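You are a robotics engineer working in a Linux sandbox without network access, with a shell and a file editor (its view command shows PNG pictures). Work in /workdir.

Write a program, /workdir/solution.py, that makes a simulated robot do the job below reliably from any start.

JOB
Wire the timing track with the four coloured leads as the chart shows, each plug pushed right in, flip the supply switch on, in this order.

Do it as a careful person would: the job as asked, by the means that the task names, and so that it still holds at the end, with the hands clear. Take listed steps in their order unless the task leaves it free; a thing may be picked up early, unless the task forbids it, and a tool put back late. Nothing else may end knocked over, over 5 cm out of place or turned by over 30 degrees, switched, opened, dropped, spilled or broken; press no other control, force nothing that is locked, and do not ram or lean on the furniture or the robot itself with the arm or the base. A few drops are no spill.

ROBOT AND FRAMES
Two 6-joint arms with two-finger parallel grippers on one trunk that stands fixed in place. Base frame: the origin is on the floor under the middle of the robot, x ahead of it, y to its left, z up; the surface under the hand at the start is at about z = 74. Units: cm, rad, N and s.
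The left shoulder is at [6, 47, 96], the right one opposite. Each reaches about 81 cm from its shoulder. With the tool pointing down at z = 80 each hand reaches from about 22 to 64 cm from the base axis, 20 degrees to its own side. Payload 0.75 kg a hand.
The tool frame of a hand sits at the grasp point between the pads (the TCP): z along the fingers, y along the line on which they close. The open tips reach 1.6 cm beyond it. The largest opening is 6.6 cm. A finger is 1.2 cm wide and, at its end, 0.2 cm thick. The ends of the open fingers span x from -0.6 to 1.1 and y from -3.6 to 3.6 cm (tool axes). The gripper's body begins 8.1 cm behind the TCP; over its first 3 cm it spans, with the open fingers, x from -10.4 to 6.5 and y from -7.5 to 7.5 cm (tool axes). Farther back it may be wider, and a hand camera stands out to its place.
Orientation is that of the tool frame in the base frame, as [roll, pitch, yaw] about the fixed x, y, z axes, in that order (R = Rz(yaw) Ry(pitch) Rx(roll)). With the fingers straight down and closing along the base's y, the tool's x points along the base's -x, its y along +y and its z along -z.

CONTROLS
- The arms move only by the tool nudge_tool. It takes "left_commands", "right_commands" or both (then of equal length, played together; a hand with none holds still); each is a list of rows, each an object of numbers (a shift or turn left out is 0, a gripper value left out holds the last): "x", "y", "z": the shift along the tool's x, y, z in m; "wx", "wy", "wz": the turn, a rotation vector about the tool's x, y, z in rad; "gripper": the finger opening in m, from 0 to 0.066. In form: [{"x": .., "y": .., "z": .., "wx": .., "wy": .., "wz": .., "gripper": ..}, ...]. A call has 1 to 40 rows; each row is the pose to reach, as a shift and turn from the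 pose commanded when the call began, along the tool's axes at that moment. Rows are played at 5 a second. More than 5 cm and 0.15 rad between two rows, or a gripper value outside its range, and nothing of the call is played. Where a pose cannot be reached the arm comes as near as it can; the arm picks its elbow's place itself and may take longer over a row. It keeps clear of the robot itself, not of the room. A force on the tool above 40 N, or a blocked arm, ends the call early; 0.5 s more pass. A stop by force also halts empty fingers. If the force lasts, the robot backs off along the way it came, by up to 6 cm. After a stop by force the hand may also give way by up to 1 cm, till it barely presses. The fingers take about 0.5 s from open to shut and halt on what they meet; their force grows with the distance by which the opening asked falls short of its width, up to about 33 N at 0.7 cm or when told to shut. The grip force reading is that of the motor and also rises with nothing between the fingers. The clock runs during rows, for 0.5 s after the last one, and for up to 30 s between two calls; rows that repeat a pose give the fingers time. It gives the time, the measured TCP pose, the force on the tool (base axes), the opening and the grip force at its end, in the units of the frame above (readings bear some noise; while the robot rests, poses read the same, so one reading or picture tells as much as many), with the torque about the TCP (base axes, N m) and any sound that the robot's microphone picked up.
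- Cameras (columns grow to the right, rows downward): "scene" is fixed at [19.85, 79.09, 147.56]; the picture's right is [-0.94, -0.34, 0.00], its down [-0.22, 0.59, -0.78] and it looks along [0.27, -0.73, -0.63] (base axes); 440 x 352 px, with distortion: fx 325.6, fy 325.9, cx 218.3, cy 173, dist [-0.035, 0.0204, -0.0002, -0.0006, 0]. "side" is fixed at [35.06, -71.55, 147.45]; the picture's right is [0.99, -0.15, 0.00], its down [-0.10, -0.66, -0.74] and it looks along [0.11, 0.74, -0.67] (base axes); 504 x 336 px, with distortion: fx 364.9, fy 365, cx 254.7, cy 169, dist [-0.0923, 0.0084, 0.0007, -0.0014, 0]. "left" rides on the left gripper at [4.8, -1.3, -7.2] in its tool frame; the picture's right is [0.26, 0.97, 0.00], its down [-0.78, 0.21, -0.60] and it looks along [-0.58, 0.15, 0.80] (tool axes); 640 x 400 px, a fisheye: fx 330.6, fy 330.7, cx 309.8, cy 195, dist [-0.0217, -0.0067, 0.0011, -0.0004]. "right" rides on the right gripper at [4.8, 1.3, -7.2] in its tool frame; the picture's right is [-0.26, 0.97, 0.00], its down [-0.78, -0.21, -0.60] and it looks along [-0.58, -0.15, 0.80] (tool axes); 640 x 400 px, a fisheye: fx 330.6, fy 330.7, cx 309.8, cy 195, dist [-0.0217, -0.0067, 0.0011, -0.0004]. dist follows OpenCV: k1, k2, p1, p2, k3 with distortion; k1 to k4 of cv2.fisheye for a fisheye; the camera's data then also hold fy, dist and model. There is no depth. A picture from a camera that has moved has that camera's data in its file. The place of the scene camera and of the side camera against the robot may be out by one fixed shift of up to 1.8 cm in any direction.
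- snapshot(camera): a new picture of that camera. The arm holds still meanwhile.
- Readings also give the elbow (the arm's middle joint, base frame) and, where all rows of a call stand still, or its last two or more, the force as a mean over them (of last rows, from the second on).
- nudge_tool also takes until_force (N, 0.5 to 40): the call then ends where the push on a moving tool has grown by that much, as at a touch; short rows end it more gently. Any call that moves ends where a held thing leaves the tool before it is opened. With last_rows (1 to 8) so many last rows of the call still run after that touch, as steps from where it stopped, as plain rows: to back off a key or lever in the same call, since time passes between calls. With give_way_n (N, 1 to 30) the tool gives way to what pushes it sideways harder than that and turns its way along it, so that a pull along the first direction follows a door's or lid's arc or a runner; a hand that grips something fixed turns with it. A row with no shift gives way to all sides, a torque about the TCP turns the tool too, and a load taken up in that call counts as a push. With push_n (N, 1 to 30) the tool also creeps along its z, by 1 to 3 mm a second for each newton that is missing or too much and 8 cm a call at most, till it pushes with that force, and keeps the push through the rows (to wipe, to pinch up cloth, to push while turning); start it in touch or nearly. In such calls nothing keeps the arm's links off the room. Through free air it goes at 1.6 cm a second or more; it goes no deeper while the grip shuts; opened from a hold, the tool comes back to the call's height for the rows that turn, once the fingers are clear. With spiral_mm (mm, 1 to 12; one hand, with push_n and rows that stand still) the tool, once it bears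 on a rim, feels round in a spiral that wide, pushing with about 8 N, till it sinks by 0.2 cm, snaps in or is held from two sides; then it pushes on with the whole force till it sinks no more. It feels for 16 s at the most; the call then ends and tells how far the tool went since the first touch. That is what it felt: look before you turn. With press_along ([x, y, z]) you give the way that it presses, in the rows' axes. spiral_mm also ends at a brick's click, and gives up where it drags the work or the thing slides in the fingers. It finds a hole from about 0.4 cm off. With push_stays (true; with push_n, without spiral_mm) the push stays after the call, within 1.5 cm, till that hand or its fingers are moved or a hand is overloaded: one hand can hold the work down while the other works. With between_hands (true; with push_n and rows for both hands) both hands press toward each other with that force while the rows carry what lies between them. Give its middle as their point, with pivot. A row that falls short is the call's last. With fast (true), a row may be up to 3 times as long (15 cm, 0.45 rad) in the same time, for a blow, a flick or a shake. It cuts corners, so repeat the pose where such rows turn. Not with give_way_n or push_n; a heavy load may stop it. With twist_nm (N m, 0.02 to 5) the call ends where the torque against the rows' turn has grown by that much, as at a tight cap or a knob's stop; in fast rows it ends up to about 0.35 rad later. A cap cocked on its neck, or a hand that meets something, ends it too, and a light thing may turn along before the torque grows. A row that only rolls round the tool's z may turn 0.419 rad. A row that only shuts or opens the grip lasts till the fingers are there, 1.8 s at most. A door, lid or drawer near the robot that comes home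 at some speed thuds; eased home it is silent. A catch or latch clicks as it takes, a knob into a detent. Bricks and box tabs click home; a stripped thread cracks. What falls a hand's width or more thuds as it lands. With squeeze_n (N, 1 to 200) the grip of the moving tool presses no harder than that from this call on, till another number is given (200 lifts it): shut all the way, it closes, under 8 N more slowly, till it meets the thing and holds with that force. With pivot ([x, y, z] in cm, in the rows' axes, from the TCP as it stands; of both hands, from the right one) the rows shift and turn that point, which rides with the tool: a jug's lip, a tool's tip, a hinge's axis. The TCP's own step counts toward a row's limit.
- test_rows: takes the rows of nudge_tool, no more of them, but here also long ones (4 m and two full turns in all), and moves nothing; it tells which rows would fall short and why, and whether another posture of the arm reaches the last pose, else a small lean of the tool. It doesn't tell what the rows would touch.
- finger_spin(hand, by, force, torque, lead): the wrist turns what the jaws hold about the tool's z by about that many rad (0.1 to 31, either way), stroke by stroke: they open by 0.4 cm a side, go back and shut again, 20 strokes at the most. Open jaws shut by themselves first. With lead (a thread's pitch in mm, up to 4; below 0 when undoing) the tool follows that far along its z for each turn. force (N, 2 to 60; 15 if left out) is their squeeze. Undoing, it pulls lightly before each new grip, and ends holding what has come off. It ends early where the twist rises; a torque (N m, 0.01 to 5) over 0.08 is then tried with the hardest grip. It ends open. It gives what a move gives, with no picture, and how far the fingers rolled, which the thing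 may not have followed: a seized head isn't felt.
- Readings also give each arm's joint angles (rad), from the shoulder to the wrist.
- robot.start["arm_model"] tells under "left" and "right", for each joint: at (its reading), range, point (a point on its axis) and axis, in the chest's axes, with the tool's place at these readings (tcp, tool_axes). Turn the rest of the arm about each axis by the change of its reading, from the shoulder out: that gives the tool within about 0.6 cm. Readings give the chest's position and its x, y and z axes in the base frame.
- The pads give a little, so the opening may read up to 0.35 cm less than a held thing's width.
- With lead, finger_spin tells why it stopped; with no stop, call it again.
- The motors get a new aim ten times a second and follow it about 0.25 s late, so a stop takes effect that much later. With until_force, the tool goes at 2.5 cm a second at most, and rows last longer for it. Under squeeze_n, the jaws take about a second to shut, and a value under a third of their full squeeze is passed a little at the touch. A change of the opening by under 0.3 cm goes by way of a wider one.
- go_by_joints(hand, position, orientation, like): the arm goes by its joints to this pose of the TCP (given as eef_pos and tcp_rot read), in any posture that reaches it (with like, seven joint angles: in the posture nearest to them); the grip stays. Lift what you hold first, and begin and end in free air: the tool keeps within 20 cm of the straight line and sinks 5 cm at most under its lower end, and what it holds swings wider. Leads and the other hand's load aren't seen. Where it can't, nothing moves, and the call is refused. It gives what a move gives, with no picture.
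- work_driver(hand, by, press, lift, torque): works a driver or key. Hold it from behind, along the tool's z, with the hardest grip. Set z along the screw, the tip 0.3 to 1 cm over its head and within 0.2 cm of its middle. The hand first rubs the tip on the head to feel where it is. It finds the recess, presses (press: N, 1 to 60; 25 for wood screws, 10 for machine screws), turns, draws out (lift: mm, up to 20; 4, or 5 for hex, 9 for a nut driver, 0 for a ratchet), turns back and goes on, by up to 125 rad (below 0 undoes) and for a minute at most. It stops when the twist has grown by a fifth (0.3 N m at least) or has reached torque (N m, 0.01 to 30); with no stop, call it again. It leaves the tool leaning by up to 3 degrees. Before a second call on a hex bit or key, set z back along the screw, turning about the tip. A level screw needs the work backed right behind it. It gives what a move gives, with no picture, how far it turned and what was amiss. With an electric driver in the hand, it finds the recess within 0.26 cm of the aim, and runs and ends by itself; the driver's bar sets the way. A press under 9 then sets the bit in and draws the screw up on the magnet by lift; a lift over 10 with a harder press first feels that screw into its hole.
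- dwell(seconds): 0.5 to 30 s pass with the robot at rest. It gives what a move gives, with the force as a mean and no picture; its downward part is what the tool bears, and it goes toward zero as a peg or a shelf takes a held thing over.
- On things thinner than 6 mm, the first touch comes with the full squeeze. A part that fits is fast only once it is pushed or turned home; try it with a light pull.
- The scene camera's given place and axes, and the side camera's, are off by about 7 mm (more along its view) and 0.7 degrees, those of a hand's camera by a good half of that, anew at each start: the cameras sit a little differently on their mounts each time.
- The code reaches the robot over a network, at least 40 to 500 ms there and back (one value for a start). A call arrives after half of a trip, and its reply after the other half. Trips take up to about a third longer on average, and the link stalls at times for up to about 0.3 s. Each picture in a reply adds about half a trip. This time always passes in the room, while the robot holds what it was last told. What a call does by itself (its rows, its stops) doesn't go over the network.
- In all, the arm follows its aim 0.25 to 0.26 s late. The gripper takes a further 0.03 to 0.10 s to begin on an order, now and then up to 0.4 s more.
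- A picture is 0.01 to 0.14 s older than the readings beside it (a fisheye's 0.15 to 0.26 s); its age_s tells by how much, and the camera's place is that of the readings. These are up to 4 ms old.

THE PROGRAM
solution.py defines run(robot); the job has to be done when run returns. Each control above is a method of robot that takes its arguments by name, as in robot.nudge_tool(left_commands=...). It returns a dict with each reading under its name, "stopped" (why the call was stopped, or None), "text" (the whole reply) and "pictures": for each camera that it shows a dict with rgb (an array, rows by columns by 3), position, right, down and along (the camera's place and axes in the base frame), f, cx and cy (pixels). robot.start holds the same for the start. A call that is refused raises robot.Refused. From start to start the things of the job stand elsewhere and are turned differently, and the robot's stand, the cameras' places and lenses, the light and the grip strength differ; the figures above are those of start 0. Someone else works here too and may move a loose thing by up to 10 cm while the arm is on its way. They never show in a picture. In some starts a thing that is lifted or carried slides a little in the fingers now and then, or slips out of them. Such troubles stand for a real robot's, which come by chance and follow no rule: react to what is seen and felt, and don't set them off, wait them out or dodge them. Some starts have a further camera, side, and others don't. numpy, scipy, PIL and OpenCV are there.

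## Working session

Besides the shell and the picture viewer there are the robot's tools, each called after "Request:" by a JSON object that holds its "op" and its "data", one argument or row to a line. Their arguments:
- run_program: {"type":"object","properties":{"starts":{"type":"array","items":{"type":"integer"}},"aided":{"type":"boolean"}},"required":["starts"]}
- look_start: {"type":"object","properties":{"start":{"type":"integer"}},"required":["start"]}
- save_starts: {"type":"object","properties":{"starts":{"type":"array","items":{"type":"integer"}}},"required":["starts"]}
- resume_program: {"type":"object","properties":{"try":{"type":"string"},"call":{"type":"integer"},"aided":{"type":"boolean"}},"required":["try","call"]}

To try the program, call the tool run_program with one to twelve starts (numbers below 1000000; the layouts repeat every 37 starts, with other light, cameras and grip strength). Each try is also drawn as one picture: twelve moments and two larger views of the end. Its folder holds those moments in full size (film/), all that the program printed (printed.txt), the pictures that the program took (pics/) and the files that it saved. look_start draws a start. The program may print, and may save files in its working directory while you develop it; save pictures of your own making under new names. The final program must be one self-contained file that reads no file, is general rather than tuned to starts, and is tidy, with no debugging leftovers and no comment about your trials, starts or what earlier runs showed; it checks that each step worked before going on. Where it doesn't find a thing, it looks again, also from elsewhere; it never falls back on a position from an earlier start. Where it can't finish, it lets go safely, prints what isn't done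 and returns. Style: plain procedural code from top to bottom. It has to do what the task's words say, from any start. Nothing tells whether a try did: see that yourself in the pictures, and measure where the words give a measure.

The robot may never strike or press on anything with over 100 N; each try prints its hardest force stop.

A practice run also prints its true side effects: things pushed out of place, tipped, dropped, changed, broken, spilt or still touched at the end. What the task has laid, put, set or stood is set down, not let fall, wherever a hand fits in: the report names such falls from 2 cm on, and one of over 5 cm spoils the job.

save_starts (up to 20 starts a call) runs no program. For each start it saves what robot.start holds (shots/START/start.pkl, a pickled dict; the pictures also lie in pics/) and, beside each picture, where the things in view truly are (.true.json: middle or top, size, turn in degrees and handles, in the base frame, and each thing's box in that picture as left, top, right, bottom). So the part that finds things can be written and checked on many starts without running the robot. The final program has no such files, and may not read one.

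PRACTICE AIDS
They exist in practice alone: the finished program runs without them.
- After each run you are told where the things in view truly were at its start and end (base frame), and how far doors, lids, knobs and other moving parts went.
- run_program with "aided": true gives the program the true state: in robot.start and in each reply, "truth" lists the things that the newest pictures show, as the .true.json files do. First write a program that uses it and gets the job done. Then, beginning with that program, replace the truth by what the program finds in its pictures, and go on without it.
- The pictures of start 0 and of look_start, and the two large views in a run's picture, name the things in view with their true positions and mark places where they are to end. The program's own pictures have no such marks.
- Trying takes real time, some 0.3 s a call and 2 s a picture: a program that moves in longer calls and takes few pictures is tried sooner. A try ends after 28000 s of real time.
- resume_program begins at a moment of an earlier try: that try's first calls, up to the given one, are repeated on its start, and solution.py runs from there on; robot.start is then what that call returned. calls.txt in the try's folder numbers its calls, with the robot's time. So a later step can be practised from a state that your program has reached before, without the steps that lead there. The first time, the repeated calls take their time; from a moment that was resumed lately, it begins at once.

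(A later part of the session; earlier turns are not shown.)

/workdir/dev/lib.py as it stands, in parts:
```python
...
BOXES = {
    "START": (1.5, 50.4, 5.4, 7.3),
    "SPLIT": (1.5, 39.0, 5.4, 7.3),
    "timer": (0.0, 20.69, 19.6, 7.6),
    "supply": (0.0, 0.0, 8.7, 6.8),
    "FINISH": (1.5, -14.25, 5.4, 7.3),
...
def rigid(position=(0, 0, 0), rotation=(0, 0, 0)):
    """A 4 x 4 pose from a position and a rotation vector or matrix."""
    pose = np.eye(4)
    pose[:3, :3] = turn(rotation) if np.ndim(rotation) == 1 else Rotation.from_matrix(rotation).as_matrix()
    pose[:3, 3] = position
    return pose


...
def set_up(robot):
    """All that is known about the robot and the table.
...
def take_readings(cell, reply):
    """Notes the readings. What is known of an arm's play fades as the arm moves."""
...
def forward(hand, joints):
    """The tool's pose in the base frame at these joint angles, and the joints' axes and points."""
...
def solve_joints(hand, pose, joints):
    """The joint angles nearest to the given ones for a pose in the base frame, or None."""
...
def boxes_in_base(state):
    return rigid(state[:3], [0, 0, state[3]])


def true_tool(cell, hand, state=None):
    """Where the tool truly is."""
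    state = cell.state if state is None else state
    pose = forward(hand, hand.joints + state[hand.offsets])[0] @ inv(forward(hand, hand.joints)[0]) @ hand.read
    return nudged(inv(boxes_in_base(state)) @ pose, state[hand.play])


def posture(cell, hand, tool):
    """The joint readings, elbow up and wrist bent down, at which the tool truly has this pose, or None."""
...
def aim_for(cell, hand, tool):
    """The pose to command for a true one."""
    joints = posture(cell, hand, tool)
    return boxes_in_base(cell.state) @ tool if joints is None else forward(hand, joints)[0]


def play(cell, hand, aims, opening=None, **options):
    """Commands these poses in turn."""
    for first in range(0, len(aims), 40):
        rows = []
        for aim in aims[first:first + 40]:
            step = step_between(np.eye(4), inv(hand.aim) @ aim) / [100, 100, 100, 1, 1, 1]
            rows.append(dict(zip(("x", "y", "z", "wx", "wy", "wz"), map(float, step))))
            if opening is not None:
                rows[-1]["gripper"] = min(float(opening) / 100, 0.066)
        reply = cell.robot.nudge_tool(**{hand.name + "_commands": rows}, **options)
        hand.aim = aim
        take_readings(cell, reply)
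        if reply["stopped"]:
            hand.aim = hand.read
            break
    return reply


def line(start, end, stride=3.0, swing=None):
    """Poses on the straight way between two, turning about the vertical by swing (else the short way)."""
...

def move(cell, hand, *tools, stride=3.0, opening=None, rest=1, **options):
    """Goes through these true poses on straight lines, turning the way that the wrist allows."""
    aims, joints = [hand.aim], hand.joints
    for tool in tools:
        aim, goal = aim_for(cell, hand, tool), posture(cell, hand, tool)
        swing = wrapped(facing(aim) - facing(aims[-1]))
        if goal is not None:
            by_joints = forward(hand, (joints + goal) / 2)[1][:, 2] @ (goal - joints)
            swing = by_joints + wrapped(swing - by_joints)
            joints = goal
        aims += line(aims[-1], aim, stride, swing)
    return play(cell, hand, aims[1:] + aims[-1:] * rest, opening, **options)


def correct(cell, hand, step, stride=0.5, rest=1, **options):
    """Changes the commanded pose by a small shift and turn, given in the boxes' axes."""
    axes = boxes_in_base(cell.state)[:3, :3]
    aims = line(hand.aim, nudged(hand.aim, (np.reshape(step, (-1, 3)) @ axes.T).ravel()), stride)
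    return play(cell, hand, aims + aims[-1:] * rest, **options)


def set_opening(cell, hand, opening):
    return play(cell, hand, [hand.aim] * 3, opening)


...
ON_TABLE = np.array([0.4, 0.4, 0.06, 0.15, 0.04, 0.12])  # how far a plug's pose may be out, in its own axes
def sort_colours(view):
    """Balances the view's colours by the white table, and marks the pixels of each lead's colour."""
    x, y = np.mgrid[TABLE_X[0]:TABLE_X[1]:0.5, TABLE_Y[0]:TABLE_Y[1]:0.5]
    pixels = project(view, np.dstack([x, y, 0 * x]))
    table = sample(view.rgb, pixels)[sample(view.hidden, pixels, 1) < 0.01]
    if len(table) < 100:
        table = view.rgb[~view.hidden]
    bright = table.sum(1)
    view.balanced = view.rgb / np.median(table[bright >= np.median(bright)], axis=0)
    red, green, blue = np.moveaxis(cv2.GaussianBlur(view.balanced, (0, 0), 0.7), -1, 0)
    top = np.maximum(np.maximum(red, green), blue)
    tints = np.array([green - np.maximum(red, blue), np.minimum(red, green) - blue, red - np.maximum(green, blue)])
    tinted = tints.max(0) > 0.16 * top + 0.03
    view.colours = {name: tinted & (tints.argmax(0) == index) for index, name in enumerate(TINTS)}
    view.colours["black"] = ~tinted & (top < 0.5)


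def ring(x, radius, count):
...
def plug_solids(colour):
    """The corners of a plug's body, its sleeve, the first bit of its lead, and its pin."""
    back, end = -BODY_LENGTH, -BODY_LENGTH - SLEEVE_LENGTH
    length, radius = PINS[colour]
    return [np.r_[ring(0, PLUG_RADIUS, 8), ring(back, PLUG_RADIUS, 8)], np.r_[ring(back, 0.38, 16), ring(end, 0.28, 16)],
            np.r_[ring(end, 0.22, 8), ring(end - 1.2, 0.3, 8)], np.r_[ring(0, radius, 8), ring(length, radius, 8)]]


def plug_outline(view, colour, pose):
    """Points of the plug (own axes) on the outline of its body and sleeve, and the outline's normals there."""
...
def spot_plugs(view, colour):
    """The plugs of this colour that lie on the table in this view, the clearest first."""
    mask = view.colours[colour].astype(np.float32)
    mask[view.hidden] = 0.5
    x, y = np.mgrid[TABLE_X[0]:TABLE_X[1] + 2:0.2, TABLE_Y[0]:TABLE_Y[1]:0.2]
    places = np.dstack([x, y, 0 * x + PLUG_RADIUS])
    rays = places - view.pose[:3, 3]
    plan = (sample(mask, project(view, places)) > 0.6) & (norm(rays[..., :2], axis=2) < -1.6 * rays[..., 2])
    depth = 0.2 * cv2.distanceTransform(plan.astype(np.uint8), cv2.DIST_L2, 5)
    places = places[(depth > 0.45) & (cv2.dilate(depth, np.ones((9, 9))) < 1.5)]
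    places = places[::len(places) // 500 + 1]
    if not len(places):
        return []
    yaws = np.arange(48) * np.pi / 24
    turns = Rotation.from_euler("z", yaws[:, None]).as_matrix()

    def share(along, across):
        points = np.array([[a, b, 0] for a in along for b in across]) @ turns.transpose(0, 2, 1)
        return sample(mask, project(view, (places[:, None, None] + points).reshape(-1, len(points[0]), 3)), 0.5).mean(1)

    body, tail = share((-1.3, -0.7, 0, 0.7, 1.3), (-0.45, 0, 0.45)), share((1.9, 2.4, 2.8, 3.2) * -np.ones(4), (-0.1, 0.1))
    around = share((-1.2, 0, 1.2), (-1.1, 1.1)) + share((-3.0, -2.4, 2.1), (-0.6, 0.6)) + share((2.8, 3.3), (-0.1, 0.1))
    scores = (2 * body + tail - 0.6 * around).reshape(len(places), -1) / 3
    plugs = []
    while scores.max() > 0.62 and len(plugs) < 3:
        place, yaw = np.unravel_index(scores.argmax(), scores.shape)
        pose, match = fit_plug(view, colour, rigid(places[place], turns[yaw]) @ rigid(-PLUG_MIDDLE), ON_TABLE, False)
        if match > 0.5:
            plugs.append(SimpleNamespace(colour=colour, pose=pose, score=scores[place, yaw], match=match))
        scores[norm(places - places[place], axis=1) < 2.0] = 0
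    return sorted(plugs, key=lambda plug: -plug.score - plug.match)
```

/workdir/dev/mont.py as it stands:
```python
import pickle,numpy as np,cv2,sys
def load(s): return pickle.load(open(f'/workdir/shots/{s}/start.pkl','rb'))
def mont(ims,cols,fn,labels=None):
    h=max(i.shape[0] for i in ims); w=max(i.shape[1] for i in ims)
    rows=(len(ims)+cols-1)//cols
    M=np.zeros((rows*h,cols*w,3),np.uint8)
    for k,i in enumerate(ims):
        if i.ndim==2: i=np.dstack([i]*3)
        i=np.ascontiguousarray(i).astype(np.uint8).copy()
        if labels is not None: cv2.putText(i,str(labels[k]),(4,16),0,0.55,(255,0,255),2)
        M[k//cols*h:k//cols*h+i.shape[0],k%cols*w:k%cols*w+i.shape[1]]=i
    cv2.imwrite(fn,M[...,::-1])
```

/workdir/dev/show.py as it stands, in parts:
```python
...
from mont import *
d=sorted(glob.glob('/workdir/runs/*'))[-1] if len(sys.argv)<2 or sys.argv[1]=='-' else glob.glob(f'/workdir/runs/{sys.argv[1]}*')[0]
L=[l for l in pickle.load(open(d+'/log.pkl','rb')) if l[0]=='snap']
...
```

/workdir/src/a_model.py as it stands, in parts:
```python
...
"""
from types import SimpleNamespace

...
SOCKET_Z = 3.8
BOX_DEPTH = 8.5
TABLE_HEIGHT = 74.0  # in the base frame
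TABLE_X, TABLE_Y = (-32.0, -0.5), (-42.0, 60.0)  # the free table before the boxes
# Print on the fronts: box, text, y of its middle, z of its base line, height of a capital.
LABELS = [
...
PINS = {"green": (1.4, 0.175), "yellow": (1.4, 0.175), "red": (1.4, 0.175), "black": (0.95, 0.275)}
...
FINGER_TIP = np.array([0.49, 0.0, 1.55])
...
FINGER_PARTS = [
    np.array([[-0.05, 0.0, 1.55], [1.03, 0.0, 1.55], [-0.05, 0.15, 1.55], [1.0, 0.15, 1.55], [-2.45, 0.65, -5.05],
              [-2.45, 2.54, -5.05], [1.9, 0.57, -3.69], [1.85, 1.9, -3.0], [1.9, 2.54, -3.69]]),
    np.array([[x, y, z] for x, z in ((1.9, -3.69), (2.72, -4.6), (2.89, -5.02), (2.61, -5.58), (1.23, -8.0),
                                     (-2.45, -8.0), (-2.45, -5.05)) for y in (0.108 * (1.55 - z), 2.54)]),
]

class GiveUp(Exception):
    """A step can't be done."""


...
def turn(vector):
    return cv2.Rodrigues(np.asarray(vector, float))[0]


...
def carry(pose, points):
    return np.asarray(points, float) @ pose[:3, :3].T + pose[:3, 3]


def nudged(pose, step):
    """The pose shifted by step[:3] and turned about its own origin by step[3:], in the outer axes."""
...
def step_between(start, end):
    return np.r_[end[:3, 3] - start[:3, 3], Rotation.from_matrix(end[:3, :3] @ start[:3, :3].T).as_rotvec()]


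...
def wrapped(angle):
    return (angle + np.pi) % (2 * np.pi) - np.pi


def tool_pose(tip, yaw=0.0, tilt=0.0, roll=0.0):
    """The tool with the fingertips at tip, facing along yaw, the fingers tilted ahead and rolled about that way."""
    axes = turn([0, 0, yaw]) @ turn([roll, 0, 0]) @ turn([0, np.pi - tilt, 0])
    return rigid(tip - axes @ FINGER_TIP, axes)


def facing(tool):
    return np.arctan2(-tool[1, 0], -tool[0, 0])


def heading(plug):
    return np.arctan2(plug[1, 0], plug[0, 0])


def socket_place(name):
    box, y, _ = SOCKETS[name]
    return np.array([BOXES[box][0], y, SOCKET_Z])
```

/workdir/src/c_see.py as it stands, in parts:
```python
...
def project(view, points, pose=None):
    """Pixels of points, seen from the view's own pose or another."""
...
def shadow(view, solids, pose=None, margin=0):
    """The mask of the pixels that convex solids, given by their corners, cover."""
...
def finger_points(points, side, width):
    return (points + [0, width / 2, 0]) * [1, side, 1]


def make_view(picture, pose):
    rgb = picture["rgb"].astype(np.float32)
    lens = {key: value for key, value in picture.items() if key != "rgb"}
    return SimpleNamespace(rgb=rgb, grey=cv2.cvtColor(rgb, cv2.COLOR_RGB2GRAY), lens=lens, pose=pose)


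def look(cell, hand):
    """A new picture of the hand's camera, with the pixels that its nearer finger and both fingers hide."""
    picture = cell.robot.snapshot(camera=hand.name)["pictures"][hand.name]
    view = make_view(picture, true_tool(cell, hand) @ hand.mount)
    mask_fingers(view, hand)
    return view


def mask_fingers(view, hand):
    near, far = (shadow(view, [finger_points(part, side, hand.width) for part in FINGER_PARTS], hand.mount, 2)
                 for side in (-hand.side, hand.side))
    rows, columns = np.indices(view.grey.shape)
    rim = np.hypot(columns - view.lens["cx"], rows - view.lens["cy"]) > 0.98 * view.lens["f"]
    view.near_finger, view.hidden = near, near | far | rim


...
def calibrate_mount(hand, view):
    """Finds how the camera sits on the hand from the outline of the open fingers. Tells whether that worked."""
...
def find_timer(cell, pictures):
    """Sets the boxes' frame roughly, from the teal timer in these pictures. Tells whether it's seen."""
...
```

View /workdir/view/a.png

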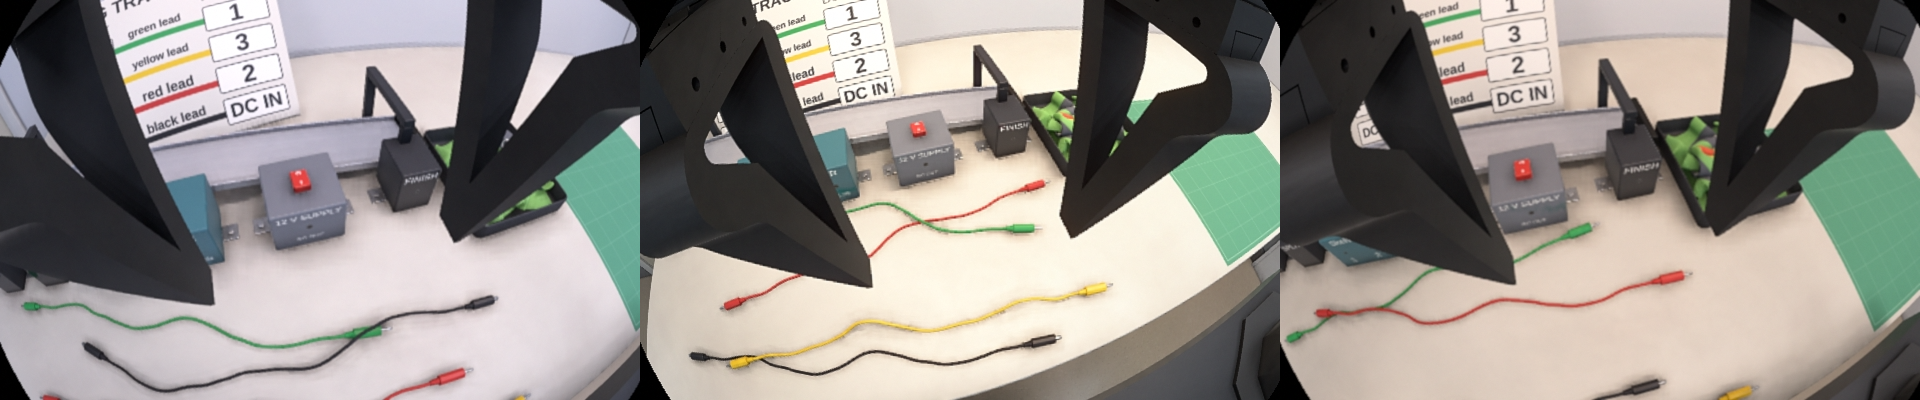

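```bash
cd /workdir/dev; cat > plugs.py <<'E'
from lib import *; from mont import *; import json
def plugs(s):
    st=load(s); T=[t for c in st['pictures'] for t in json.load(open(f'/workdir/shots/{s}/pics/000_{c}.true.json'))['things']]
    sw=[t for t in T if 'switch' in t['name']][0]['centre']; out={}
    for t in T:
        if 'plug' in t['name']: out[tuple(t['centre'])]=(t['name'].split()[0],np.array(t['centre'])-[sw[0]-4.5,sw[1],74],t['yaw'])
    return sw,list(out.values())
if __name__=='__main__':
    R=[]
    for s in range(37):
        sw,P=plugs(s)
        for c,p,y in P:
            d=min(np.hypot(max(x-p[0],0),max(abs(p[1]-m)-w/2,0)) for x,m,w,h in list(BOXES.values())+[(-5.6,-30.5,19,4)])
            R.append((round(d,1),s,c,p.round(1).tolist(),y))
    for r in sorted(R)[:24]: print(r)
    print(min(r[3][0] for r in R),max(r[3][1] for r in R),min(r[3][1] for r in R))
    S=[];[S.append(r[1]) for r in sorted(R) if r[1] not in S]
    mont([load(s)['pictures'][c]['rgb'][::-1,::-1] for c in('left','right') for s in S[:3]],3,'../view/a.png',S[:3]*2)
E
python3 plugs.py
```

```text
(np.float64(0.4), 26, 'green', [1.1, 53.3, 0.6], -10.0)
(np.float64(1.0), 21, 'green', [0.5, -11.8, 0.6], 6.0)
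(np.float64(1.1), 25, 'green', [-1.1, 2.2, 0.6], 3.0)
(np.float64(1.4), 6, 'green', [0.1, -16.0, 0.6], 7.0)
(np.float64(1.4), 17, 'red', [0.1, 51.3, 0.6], -11.0)
(np.float64(1.4), 27, 'green', [0.3, 42.4, 0.6], -5.0)
(np.float64(1.9), 19, 'red', [1.3, 34.4, 0.6], -34.0)
(np.float64(2.0), 12, 'green', [-0.5, 36.5, 0.6], -2.0)
(np.float64(2.1), 9, 'green', [-0.6, 50.2, 0.6], -6.0)
(np.float64(2.1), 20, 'green', [-0.6, 52.3, 0.6], -19.0)
(np.float64(2.2), 3, 'green', [-1.6, -5.8, 0.6], 10.0)
(np.float64(2.2), 17, 'green', [-2.2, -3.2, 0.6], 10.0)
(np.float64(2.3), 32, 'green', [-1.9, -5.7, 0.6], 9.0)
(np.float64(2.5), 19, 'green', [-2.5, -2.3, 0.6], -9.0)
(np.float64(2.5), 34, 'green', [-2.5, -0.6, 0.6], -1.0)
(np.float64(2.6), 29, 'red', [-2.6, -4.2, 0.6], 4.0)
(np.float64(2.7), 34, 'green', [-1.2, 49.9, 0.6], -1.0)
(np.float64(2.9), 24, 'green', [0.7, 44.5, 0.6], -11.0)
(np.float64(3.1), 10, 'green', [-1.6, 51.0, 0.6], -9.0)
(np.float64(3.1), 25, 'green', [-1.6, 52.7, 0.6], -1.0)
(np.float64(3.3), 4, 'green', [-1.5, 46.4, 0.6], -9.0)
(np.float64(3.4), 14, 'green', [-3.4, -3.0, 0.6], 11.0)
(np.float64(3.4), 33, 'green', [-1.9, 37.3, 0.6], -12.0)
(np.float64(3.5), 23, 'red', [-1.1, 45.4, 0.6], -5.0)
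-29.1 53.4 -20.6
```

View /workdir/view/a.png

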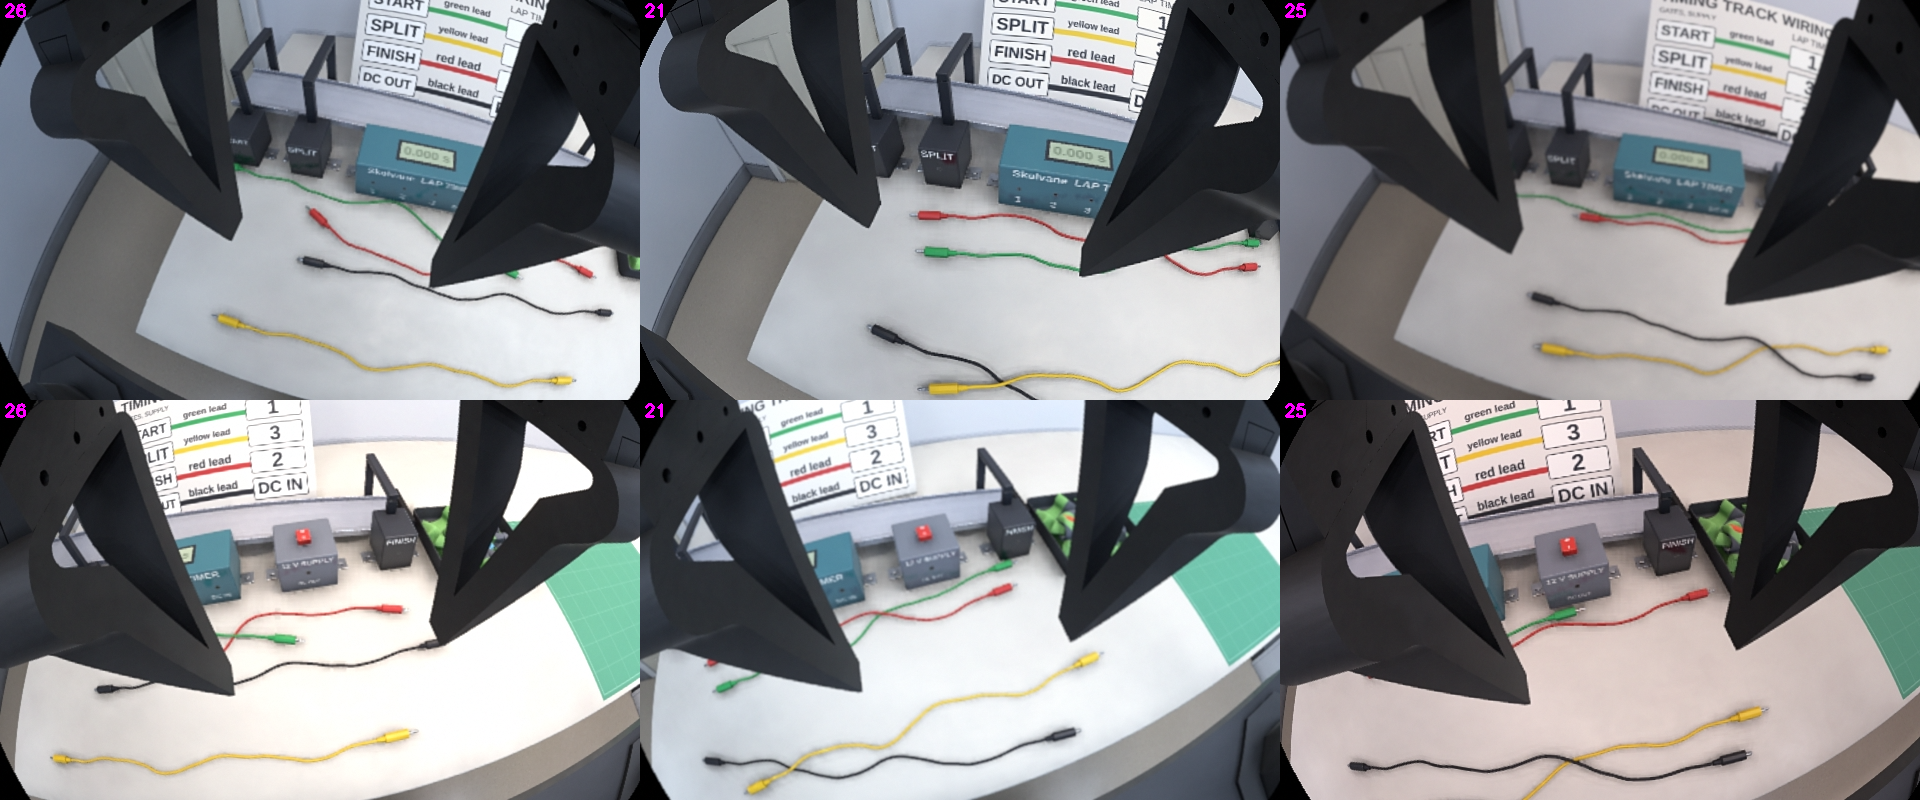

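```bash
cd /workdir/dev; cat > lag.py <<'E'
from lib import *; from mont import *
np.set_printoptions(precision=1,suppress=True,linewidth=200)
cell=set_up(SimpleNamespace(start=load(0)))
D=[]
for r in ('003','004','005','006','007'):
    try: L=pickle.load(open(f'../runs/{r}_start0/log.pkl','rb'))
    except Exception: continue
    take_readings(cell,load(0))
    for l in L:
        if l[0]!='move': continue
        h=cell.hands[l[1]=='right']; q0=solve_joints(h,h.read,h.joints); take_readings(cell,l[4])
        q=solve_joints(h,h.read,h.joints); qc=solve_joints(h,rigid(l[2],l[3]),h.joints)
        if q is None or qc is None or q0 is None: continue
        D.append(np.r_[h.side,(q-q0)*1e3,(qc-q)*1e3,(q-h.joints)*1e3])
D=np.array(D); print(len(D),D[:,13:].std(0))
im=np.full((600,1800,3),255,np.uint8)
for j in range(6):
    x0,y0=j%3*600+300,j//3*300+150
    cv2.line(im,(x0-280,y0),(x0+280,y0),(200,200,200));cv2.line(im,(x0,y0-140),(x0,y0+140),(200,200,200))
    for k in(-20,-10,10,20): cv2.line(im,(x0-280,y0-5*k),(x0+280,y0-5*k),(235,235,235))
    for d in D: cv2.circle(im,(int(x0+40*np.arcsinh(d[1+j])),int(y0-5*np.clip(d[7+j],-29,29))),2,(255,0,0) if d[0]>0 else (0,0,255),-1)
    for s in(1,-1):
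        for sg in (1,-1):
            m=(D[:,0]==s)&(sg*D[:,1+j]>1.5); print(j,s,sg,np.percentile(D[m,7+j],[10,50,90]),end=' | ')
    print()
cv2.imwrite('../view/a.png',im)
E
python3 lag.py
```

```text
320 [0.6 0.8 1.1 1.4 1.3 1.6]
0 1 1 [-0.4  2.6  4.2] | 0 1 -1 [-7.  -4.7 -0.3] | 0 -1 1 [-7.6  1.3  5.6] | 0 -1 -1 [-15.4  -6.6  -3.5] | 
1 1 1 [-0.8  3.5  6.5] | 1 1 -1 [-26.  -22.   -4.2] | 1 -1 1 [ 1.   5.  23.9] | 1 -1 -1 [-23.7  -9.1   2.7] | 
2 1 1 [ 0.4  7.  12.5] | 2 1 -1 [-7.9 -2.3  7.8] | 2 -1 1 [-24.    1.7  16. ] | 2 -1 -1 [-47.3  -6.5  -3. ] | 
3 1 1 [-20.5 -11.7  -7. ] | 3 1 -1 [-18.1 -10.2  -6.7] | 3 -1 1 [-14.5  -3.1  16.4] | 3 -1 -1 [-14.8  -0.6  20.3] | 
4 1 1 [-10.6  -5.    3. ] | 4 1 -1 [-9.1 -5.3  1. ] | 4 -1 1 [-5.7 -0.1 28.2] | 4 -1 -1 [-9.3  3.2 27.2] | 
5 1 1 [-0.5  4.6 14.3] | 5 1 -1 [-5.   2.6  9.6] | 5 -1 1 [-19.4   7.1  15.1] | 5 -1 -1 [-29.7  -3.7   5.3] | 
```

View /workdir/view/a.png

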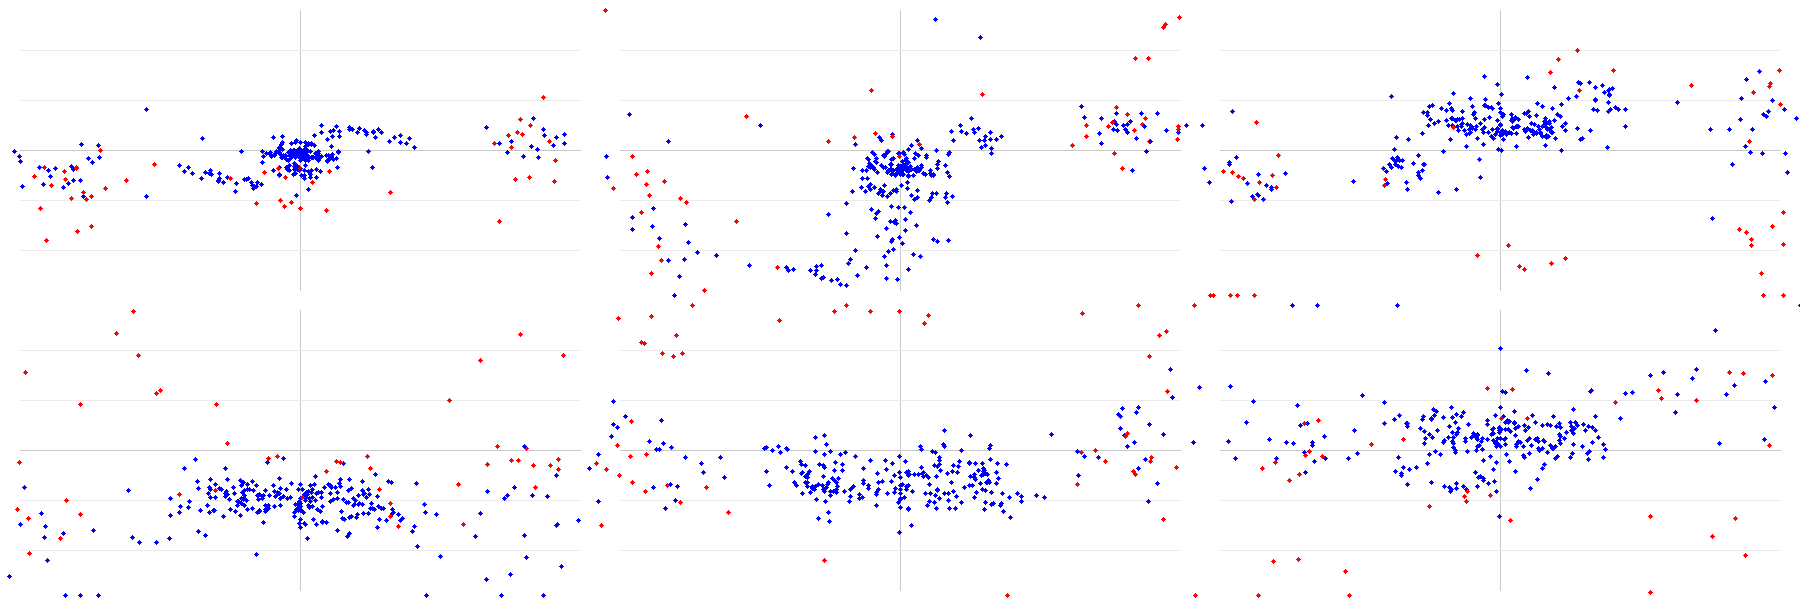

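```bash
cd /workdir; python3 - <<'E'
s=open('src/a_model.py').read()
s=s.replace("BOX_DEPTH = 8.5\n","BOX_DEPTH = 12.0\n")
s=s.replace("TABLE_X, TABLE_Y = (-32.0, -0.5), (-42.0, 60.0)  # the free table before the boxes\n",
'''TABLE_X, TABLE_Y = (-32.0, 2.5), (-42.0, 60.0)  # the free table before the boxes
# What stands on the table, by its lowest and highest corner: the boxes, the gates' arches, the track, a tray.
OBSTACLES = np.array(
    [[[x, y - width / 2, 0], [BOX_DEPTH, y + width / 2, height]] for x, y, width, height in BOXES.values()]
    + [[[7, BOXES[gate][1] - 0.8, 0], [25, BOXES[gate][1] + 0.8, height]]
       for gate, height in (("START", 16.7), ("SPLIT", 15.7), ("FINISH", 11.3))]
    + [[[9, -19, 0], [23, 56, 9]], [[-6, -41, 0], [14, -20.5, 5]]])
''')
s=s.replace('''

class GiveUp''','''# The rest of a hand, by lowest and highest corner: the fingers' rail, the wrist, and a camera on either side.
HAND_PARTS = np.array([[[-2.5, -7.5, -9.7], [1.5, 7.5, -7.3]], [[-3.5, -3.5, -20], [3.5, 3.5, -9.7]],
                       [[-11.5, -2.4, -13.5], [-3.5, 2.4, -10]], [[2.5, -3.0, -10.5], [6.5, 3.0, -7]]])


class GiveUp''')
open('src/a_model.py','w').write(s)
s=open('src/d_plugs.py').read()
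s=s.replace('''    view.colours["black"] = ~tinted & (top < 0.5)
''','''    view.colours["black"] = ~tinted & (top < 0.5)
    view.blocked = view.hidden | shadow(view, [np.array(list(product(*box.T))) for box in OBSTACLES])
''') if 0 else s
s=s.replace("x, y = np.mgrid[TABLE_X[0]:TABLE_X[1] + 2:0.2,","x, y = np.mgrid[TABLE_X[0]:TABLE_X[1]:0.2,")
s=s.replace("    places = places[::len(places) // 500 + 1]\n","    places = places[distance_to_obstacles(places) > 0]\n    places = places[::len(places) // 500 + 1]\n")
s=s.replace("scores.max() > 0.62","scores.max() > 0.7").replace("axis=1) < 2.0] = 0","axis=1) < 3.5] = 0")
open('src/d_plugs.py','w').write(s)
s=open('src/b_arm.py').read()
s+='''def distance_to_obstacles(points):
    points = points[:, None]
    return norm(np.maximum(np.maximum(OBSTACLES[:, 0] - points, points - OBSTACLES[:, 1]), 0), axis=2).min(1, initial=99)


@lru_cache
def hand_points(opening):
    points = [np.stack(np.meshgrid(*(np.linspace(low, high, int((high - low) / 1.5) + 2) for low, high in part.T)), -1)
              for part in HAND_PARTS]
    for part in FINGER_PARTS:
        for side in (1, -1):
            corners = finger_points(part, side, opening)
            points.append(np.linspace(corners, corners[2], 6))
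    return np.vstack([part.reshape(-1, 3) for part in points])


def clearance(tool, opening):
    return distance_to_obstacles(carry(tool, hand_points(round(opening, 1)))).min()


def travel(cell, hand, goal, opening):
    """Takes an empty hand to a pose, by a way above and before the boxes if the straight one is tight."""
    start = true_tool(cell, hand)
    wide = max(opening, hand.width)
    least = min(2.0, clearance(start, wide), clearance(goal, wide)) - 0.2
    for height, back in ((0, 9), (8, -8), (12, -14), (20, -18)):
        stops = [nudged(tool, [min(back - tool[0, 3], 0), 0, max(height - tool[2, 3], 0)]) for tool in (start, goal)]
        if all(clearance(tool, wide) > least for tool in line(*stops, swing=swing_between(cell, hand, *stops))):
            break
    stops = [stop for stop, end in zip(stops, (start, goal)) if norm(stop - end) > 0]
    return move(cell, hand, *stops, goal, stride=4.0, opening=opening)


'''
a=s.index('def move('); b=s.index('def correct(')
s=s[:a]+'''def swing_between(cell, hand, start, end):
    """The turn about the vertical between two true poses, the way round that the wrist allows."""
    swing = wrapped(facing(end) - facing(start))
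    first, last = posture(cell, hand, start), posture(cell, hand, end)
    if first is None or last is None:
        return swing
    by_joints = forward(hand, (first + last) / 2)[1][:, 2] @ (last - first)
    return by_joints + wrapped(swing - by_joints)


def move(cell, hand, *tools, stride=3.0, opening=None, rest=1, **options):
    """Goes through these true poses on straight lines."""
    aims, before = [hand.aim], true_tool(cell, hand)
    for tool in tools:
        aim, swing = aim_for(cell, hand, tool), swing_between(cell, hand, before, tool)
        aims += line(aims[-1], aim, stride, swing + wrapped(facing(aim) - facing(aims[-1]) - swing))
        before = tool
    return play(cell, hand, aims[1:] + aims[-1:] * rest, opening, **options)


'''+s[b:]
s=s.replace("        hand.aim = aim\n        take_readings(cell, reply)\n","        hand.aim = aim\n        take_readings(cell, reply)\n        trace_move(cell, hand, reply, len(rows), options)  #D\n")
open('src/b_arm.py','w').write(s)
s=open('src/a_model.py').read()
s=s.replace("from types import","from functools import lru_cache\nfrom types import")
open('src/a_model.py','w').write(s)
s=open('src/c_see.py').read()
s=s.replace("    mask_fingers(view, hand)\n    return view","    mask_fingers(view, hand)\n    sort_colours(view)\n    trace_view(view, hand)  #D\n    return view")
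open('src/c_see.py','w').write(s)
E
cat > dev/tail.py <<'E'

# ======== dev tail
import pickle, time, traceback, os
np.set_printoptions(precision=2,suppress=True,linewidth=220)
DEV=SimpleNamespace(log=[],out=None,views=[],truth={},calls=0,cell=None)
def say(*a):
    if DEV.out: print(f'{DEV.calls:3d}',*[('%.2f'%x if isinstance(x,(float,np.floating)) else x) for x in a],file=DEV.out,flush=True)
def trace_move(cell,hand,reply,n,options):
    DEV.cell=cell
    T=true_tool(cell,hand); e=step_between(hand.aim,hand.read)
    extra=[l for l in reply['text'].split('\n') if l and not l.startswith(('left','right','t:','chest'))]
    say('  mv',hand.name[0],n,'tip',carry(T,FINGER_TIP),'yaw %.0f'%np.degrees(facing(T)),'lag',e[:3],'F',hand.force.round(0),'w',float(hand.width),options or '',reply['stopped'] or '',extra or '')
def trace_view(view,hand):
    view.number=DEV.calls; view.marks=[]; view.fits=[]; view.who=hand.name
    if os.environ.get('KEEP'): DEV.views.append(view)
def pose_text(p): return f"{p[:3,3]} ypr {Rotation.from_matrix(p[:3,:3]).as_euler('ZYX',degrees=True).round(1)}"
_locate,_fit_plug=locate,fit_plug
def locate(cell,hand,view,*a,**k):
    T=true_tool(cell,hand); m=_locate(cell,hand,view,*a,**k); d=step_between(T,true_tool(cell,hand)); view.marks=m
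    say('  loc',len(m),[x.socket for x in m if x.socket],d[:3],np.degrees(d[3:]).round(1)); return m
def fit_plug(view,colour,*a,**k):
    r=_fit_plug(view,colour,*a,**k)
    if hasattr(view,'fits'): view.fits.append((colour,inv(view.pose)@r[0],r[1]))
    return r
class Recorder:
    def __init__(s,robot): s.r=robot; s.start=robot.start; s.Refused=robot.Refused; DEV.log.append(('start',{},robot.start))
    def __getattr__(s,name):
        def call(**kw):
            DEV.calls+=1
            try: r=getattr(s.r,name)(**kw)
            except s.Refused as e: DEV.log.append((name,kw,str(e))); say('REFUSED',e); raise
            DEV.log.append((name,kw,r)); return r
        return call
def run(robot,inner=globals().get('run')):
    DEV.out=open('trace.txt','w'); t=time.time()
    try: (globals().get('main') or inner)(Recorder(robot))
    except Exception: say(traceback.format_exc()); print(traceback.format_exc()[-600:])
    finally:
        if not os.environ.get('KEEP'): pickle.dump(DEV.log,open('log.pkl','wb'))
        say('END real %.0f cpu %.0f'%(time.time()-t,time.process_time()),'sim',[l[2]['t'] for l in DEV.log if isinstance(l[2],dict) and 't' in l[2]][-1])
        if DEV.cell: say('state',DEV.cell.state[:4],*[np.degrees(DEV.cell.state[h.offsets]).round(1) for h in DEV.cell.hands],*[h.mount[:3,3] for h in DEV.cell.hands])
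E
cat > dev/build.sh <<'E'
#!/bin/bash
# build.sh [extra tails]: solution.py = program + dev tail + extras ; build.sh final: the clean program
cd /workdir; cat src/*.py dev/tail.py > dev/lib.py
if [ "$1" = final ]; then cat src/*.py | grep -v '#D$' > solution.py; cp dev/lib.py dev/hist/$(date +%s).py; exit; fi
cat dev/lib.py > solution.py
for f in "$@"; do cat dev/$f >> solution.py; done
mkdir -p dev/hist; cp solution.py dev/hist/$(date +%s).py
E
cat > dev/replay.py <<'E'
"""replay.py RUN calls [crop x,y,w,h,k] [raw]: replays a run with the code it ran with, draws those pictures"""
import sys,glob,os,pickle,importlib.util
sys.path.insert(0,'/workdir/dev')
from mont import *
def rundir(a): return sorted(glob.glob('/workdir/runs/*'))[-1] if a=='-' else glob.glob(f'/workdir/runs/{int(a):03d}_*')[0]
class Done(BaseException): pass
class Fake:
    class Refused(Exception): pass
    def __init__(s,L,last): s.L=L; s.start=L[0][2]; s.i=0; s.last=min(last,len(L)-1)
    def __getattr__(s,n):
        def call(**kw):
            s.i+=1
            if s.i>s.last: raise Done()
            if s.L[s.i][0]!=n: print('diverged at',s.i); raise Done()
            if isinstance(s.L[s.i][2],str): raise s.Refused(s.L[s.i][2])
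            return s.L[s.i][2]
        return call
def replay(a,want,code=None):
    d=rundir(a); os.environ['KEEP']='1'
    code=code or os.environ.get('CODE') or [f for f in sorted(glob.glob('/workdir/dev/hist/*.py')) if int(os.path.basename(f)[:-3])<os.path.getmtime(d+'/log.pkl')][-1]
    sp=importlib.util.spec_from_file_location('m',code); m=importlib.util.module_from_spec(sp); sp.loader.exec_module(m)
    class Keep(list):
        def append(s,v):
            if v.number in want: list.append(s,v)
    m.DEV.views=Keep(); os.chdir('/tmp')
    try: m.run(Fake(pickle.load(open(d+'/log.pkl','rb')),max(want)))
    except Done: pass
    return m
def draw(m,v,crop,raw=False):
    x,y,w,h,k=crop
    im=cv2.resize(np.clip(v.rgb*float(os.environ.get('GAIN',1)),0,255).astype(np.uint8),None,fx=k,fy=k,interpolation=cv2.INTER_CUBIC)
    P=lambda p:tuple(np.round((p+.5)*k-.5).astype(int))
    if not raw:
        for mk in v.marks: cv2.circle(im,P(m.project(v,mk.place)),1,(255,0,255),-1)
        for c,p,q in v.fits:
            p=v.pose@p
            for px in m.project(v,m.carry(p,np.r_[m.plug_outline(v,c,p)[0],[[m.PINS[c][0],0,0]]])): cv2.circle(im,P(px),int(k>1),(0,255,255) if q>.5 else (255,128,0),-1)
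    return im[::-1,::-1][int(y*k):int((y+h)*k),int(x*k):int((x+w)*k)]
if __name__=='__main__':
    want=set()
    for t in sys.argv[2].split(','): t=t.split('-'); want|=set(range(int(t[0]),int(t[-1])+1))
    m=replay(sys.argv[1],want); crop=eval(sys.argv[3]) if len(sys.argv)>3 else (0,0,640,400,1)
    S=[draw(m,v,crop,len(sys.argv)>4) for v in m.DEV.views]
    mont(S,max(1,min(len(S),1950//S[0].shape[1])),'/workdir/view/a.png',[v.number for v in m.DEV.views])
E
cat > src/e_work.py <<'E'
# ---------------------------------------------------------------- looking around

WIDE, NARROW = 6.6, 2.8  # openings of the fingers
TILT = np.radians(20)
GRIP_POINT = np.array([-1.8, 0.0, 0.0])


def lookout(cell, hand, tilt, inward=0.0):
    """A pose high over the hand's own side of the table, out of the other hand's way."""
    tip = np.array([-15 + 8 * tilt, hand.side * (32 - inward) - cell.state[1], 29])
    return tool_pose(tip, -hand.side * 0.26, tilt)


def get_bearings(cell):
    """Finds how the cameras sit on the hands, and where the boxes are for either arm."""
    pictures = cell.robot.start["pictures"]
    if not find_timer(cell, pictures.values()):
        raise GiveUp("the timer isn't to be seen")
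    for hand in cell.hands:
        calibrate_mount(hand, make_view(pictures[hand.name], None))
    for hand in cell.hands:
        travel(cell, hand, lookout(cell, hand, 0.07), WIDE)
    for hand in cell.hands:
        for x, y, z, yaw in ((-13, 25, 10, 0.0), (-10, 36, 6, 0.3)) if hand.side > 0 else ((-13, 2, 10, 0.0), (-10, 3, 6, 0.7)):
            move(cell, hand, tool_pose(np.array([x, y, z]), yaw - hand.side * 0.26 * (z > 8), TILT))
            locate(cell, hand, look(cell, hand))
        travel(cell, hand, lookout(cell, hand, 0.07), WIDE)


def survey(cell):
    """The plugs that lie on the table, as both hands see them."""
    plugs = []
    for hand in cell.hands:
        for tilt in (0.07, -0.33):
            travel(cell, hand, lookout(cell, hand, tilt), WIDE)
            view = look(cell, hand)
            plugs += [plug for colour in PINS for plug in spot_plugs(view, colour)]
    kept = []
    for plug in sorted(plugs, key=lambda plug: -plug.score - plug.match):
        if all(other.colour != plug.colour or norm(other.pose[:3, 3] - plug.pose[:3, 3]) > 4 for other in kept):
            kept.append(plug)
            say('plug', plug.colour, carry(boxes_in_base(cell.state) @ plug.pose, [-1.25, 0, 0]), pose_text(plug.pose), plug.score, plug.match)  #D
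    return kept


# ---------------------------------------------------------------- picking up

def grip_pose(plug, tilt, roll=0.0, back=0.0, height=0.0):
    tip = carry(plug, GRIP_POINT - [back, 0, 0])
    tip[2] = 0.54 * abs(np.sin(tilt)) + height
    return tool_pose(tip, heading(plug), tilt, roll)


def pick(cell, hand, plug, tilt):
    travel(cell, hand, grip_pose(plug.pose, tilt, back=3, height=6.5), NARROW)
    view = look(cell, hand)
    locate(cell, hand, view)
    found = [other for other in spot_plugs(view, plug.colour) if norm(other.pose[:3, 3] - plug.pose[:3, 3]) < 3]
    if not found:
        return False
    pose = found[0].pose
    say('hover', pose_text(pose), found[0].score, found[0].match)  #D
    move(cell, hand, grip_pose(pose, tilt, height=1.6))
    view = look(cell, hand)
    pose, match = fit_plug(view, plug.colour, pose, ON_TABLE * [1, 1, 4, 1, 1, 1])
    say('low', pose_text(pose), match)  #D
    correct(cell, hand, step_between(true_tool(cell, hand), grip_pose(pose, tilt, height=0.4)))
    for _ in range(4):
        correct(cell, hand, [0, 0, -0.25])
    view = look(cell, hand)
    pose, match = fit_plug(view, plug.colour, pose, ON_TABLE * [1, 1, 4, 1, 1, 1])
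    say('down', pose_text(pose), match, 'in tool', (inv(true_tool(cell, hand)) @ pose)[:3, 3])  #D
    set_opening(cell, hand, 0)
    hand.load = SimpleNamespace(colour=plug.colour, pose=inv(true_tool(cell, hand)) @ pose)
    correct(cell, hand, [0, 0, 5], stride=1.5)
    return True


IN_HAND = np.array([0.2, 0.1, 0.2, 0.15, 0.08, 0.04])


def look_at_load(cell, hand):
    view = look(cell, hand)
    pose, match = fit_plug(view, hand.load.colour, true_tool(cell, hand) @ hand.load.pose, IN_HAND)
    hand.load.pose = inv(true_tool(cell, hand)) @ pose
    locate(cell, hand, view, shadow(view, [carry(pose, part) for part in plug_solids(hand.load.colour)], margin=2))
    say('load', pose_text(rigid(rotation=[0, np.pi, 0]) @ hand.load.pose), match, 'at', pose_text(true_tool(cell, hand) @ hand.load.pose))  #D
    return view


E
cat > dev/x1.py <<'E'
def goal_for(cell,hand,socket,gap,off=(0,0)):
    plug=true_tool(cell,hand)@hand.load.pose
    want=rigid(socket_place(socket)+[-gap-PINS[hand.load.colour][0],*off],turn(np.cross(plug[:3,0],[1,0,0]))@plug[:3,:3])
    return want@inv(hand.load.pose)
def main(robot):
    cell=set_up(robot); get_bearings(cell); plugs=survey(cell)
    for h,c,s in ((0,'green','START'),(1,'red','FINISH'),(1,'black','DC OUT')):
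        hand=cell.hands[h]; plug=max([p for p in plugs if p.colour==c and p.score>.88],key=lambda p:hand.side*p.pose[1,3])
        if not pick(cell,hand,plug,TILT): continue
        look_at_load(cell,hand)
        move(cell,hand,tool_pose(socket_place(s)-[12,0,0],0,TILT),tool_pose(socket_place(s)-[6.5,0,0.5],0,TILT))
        for gap in (2.0,1.1,0.5):
            look_at_load(cell,hand); correct(cell,hand,step_between(true_tool(cell,hand),goal_for(cell,hand,s,gap)))
        look_at_load(cell,hand); correct(cell,hand,step_between(true_tool(cell,hand),goal_for(cell,hand,s,0))[:3])
        for k in range(7):
            look_at_load(cell,hand); correct(cell,hand,[0.4,0,0],stride=0.2)
        look_at_load(cell,hand)
        correct(cell,hand,[-0.6,0,0],stride=0.2)
        set_opening(cell,hand,NARROW); look_at_load(cell,hand)
        correct(cell,hand,[-2,0,4],stride=1.5); hand.load=None; set_opening(cell,hand,WIDE); v=look(cell,hand); locate(cell,hand,v)
        p,m=fit_plug(v,c,rigid(socket_place(s)),np.array([.5,.02,.02,.2,.02,.02])); say('seated',pose_text(p),m)
        travel(cell,hand,lookout(cell,hand,0.07),WIDE)
E
dev/build.sh x1.py; python3 -c "import solution"
```

```text
(no output)
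```

Request:
{"op": "run_program", "data": {
  "starts": [0],
  "aided": true
}}

```text
start 0: the program ran to its end; ended at 132 s after 110 calls; force stops 0; side effects: none; picture: runs/008_start0/film.png
truly, at the start (base frame, cm): yellow lead middle [30.1, -3.3, 74.2]; yellow plug middle [29.0, 21.9, 74.6], turned 3.0 degrees; yellow plug middle [31.3, -28.5, 74.6], turned 3.0 degrees; black lead middle [34.3, 14.4, 74.2]; black plug middle [32.6, 39.4, 74.6], turned 4.0 degrees; black plug middle [36.1, -10.6, 74.6], turned 4.0 degrees; red lead middle [48.9, 1.6, 74.2]; red plug middle [48.8, 26.9, 74.6], turned 0.0 degrees; red plug middle [49.0, -23.6, 74.6], turned 0.0 degrees; green lead middle [43.0, 11.1, 74.2]; green plug middle [39.8, 36.2, 74.6], turned 7.0 degrees; green plug middle [46.2, -13.9, 74.6], turned 7.0 degrees; supply switch middle [59.1, -13.0, 81.5], turned to -12.0 degrees (shut -12.0, open 12.0)
truly, at the end (base frame, cm): yellow lead middle [30.1, -3.3, 74.2]; yellow plug middle [29.0, 21.9, 74.6], turned 3.0 degrees; yellow plug middle [31.3, -28.5, 74.6], turned 3.0 degrees; black lead middle [34.3, 14.4, 74.2]; black plug middle [32.6, 39.4, 74.6], turned 4.0 degrees; black plug middle [36.1, -10.6, 74.6], turned 4.0 degrees; red lead middle [47.2, -8.3, 74.9]; red plug middle [48.3, 16.8, 74.7], turned -6.0 degrees; red plug middle [55.2, -27.5, 77.9], turned 93.0 degrees; green lead middle [44.1, 19.5, 75.0]; green plug middle [55.2, 38.0, 78.0], turned -87.0 degrees; green plug middle [44.4, -5.1, 74.7], turned 10.0 degrees; supply switch middle [59.1, -13.0, 81.5], turned to -12.0 degrees (shut -12.0, open 12.0)
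truly, parts that move: supply switch turns from -12 (shut) to 12 (open) degrees: -12 at the start, -12 to -12 on the way, -12 at the end
```

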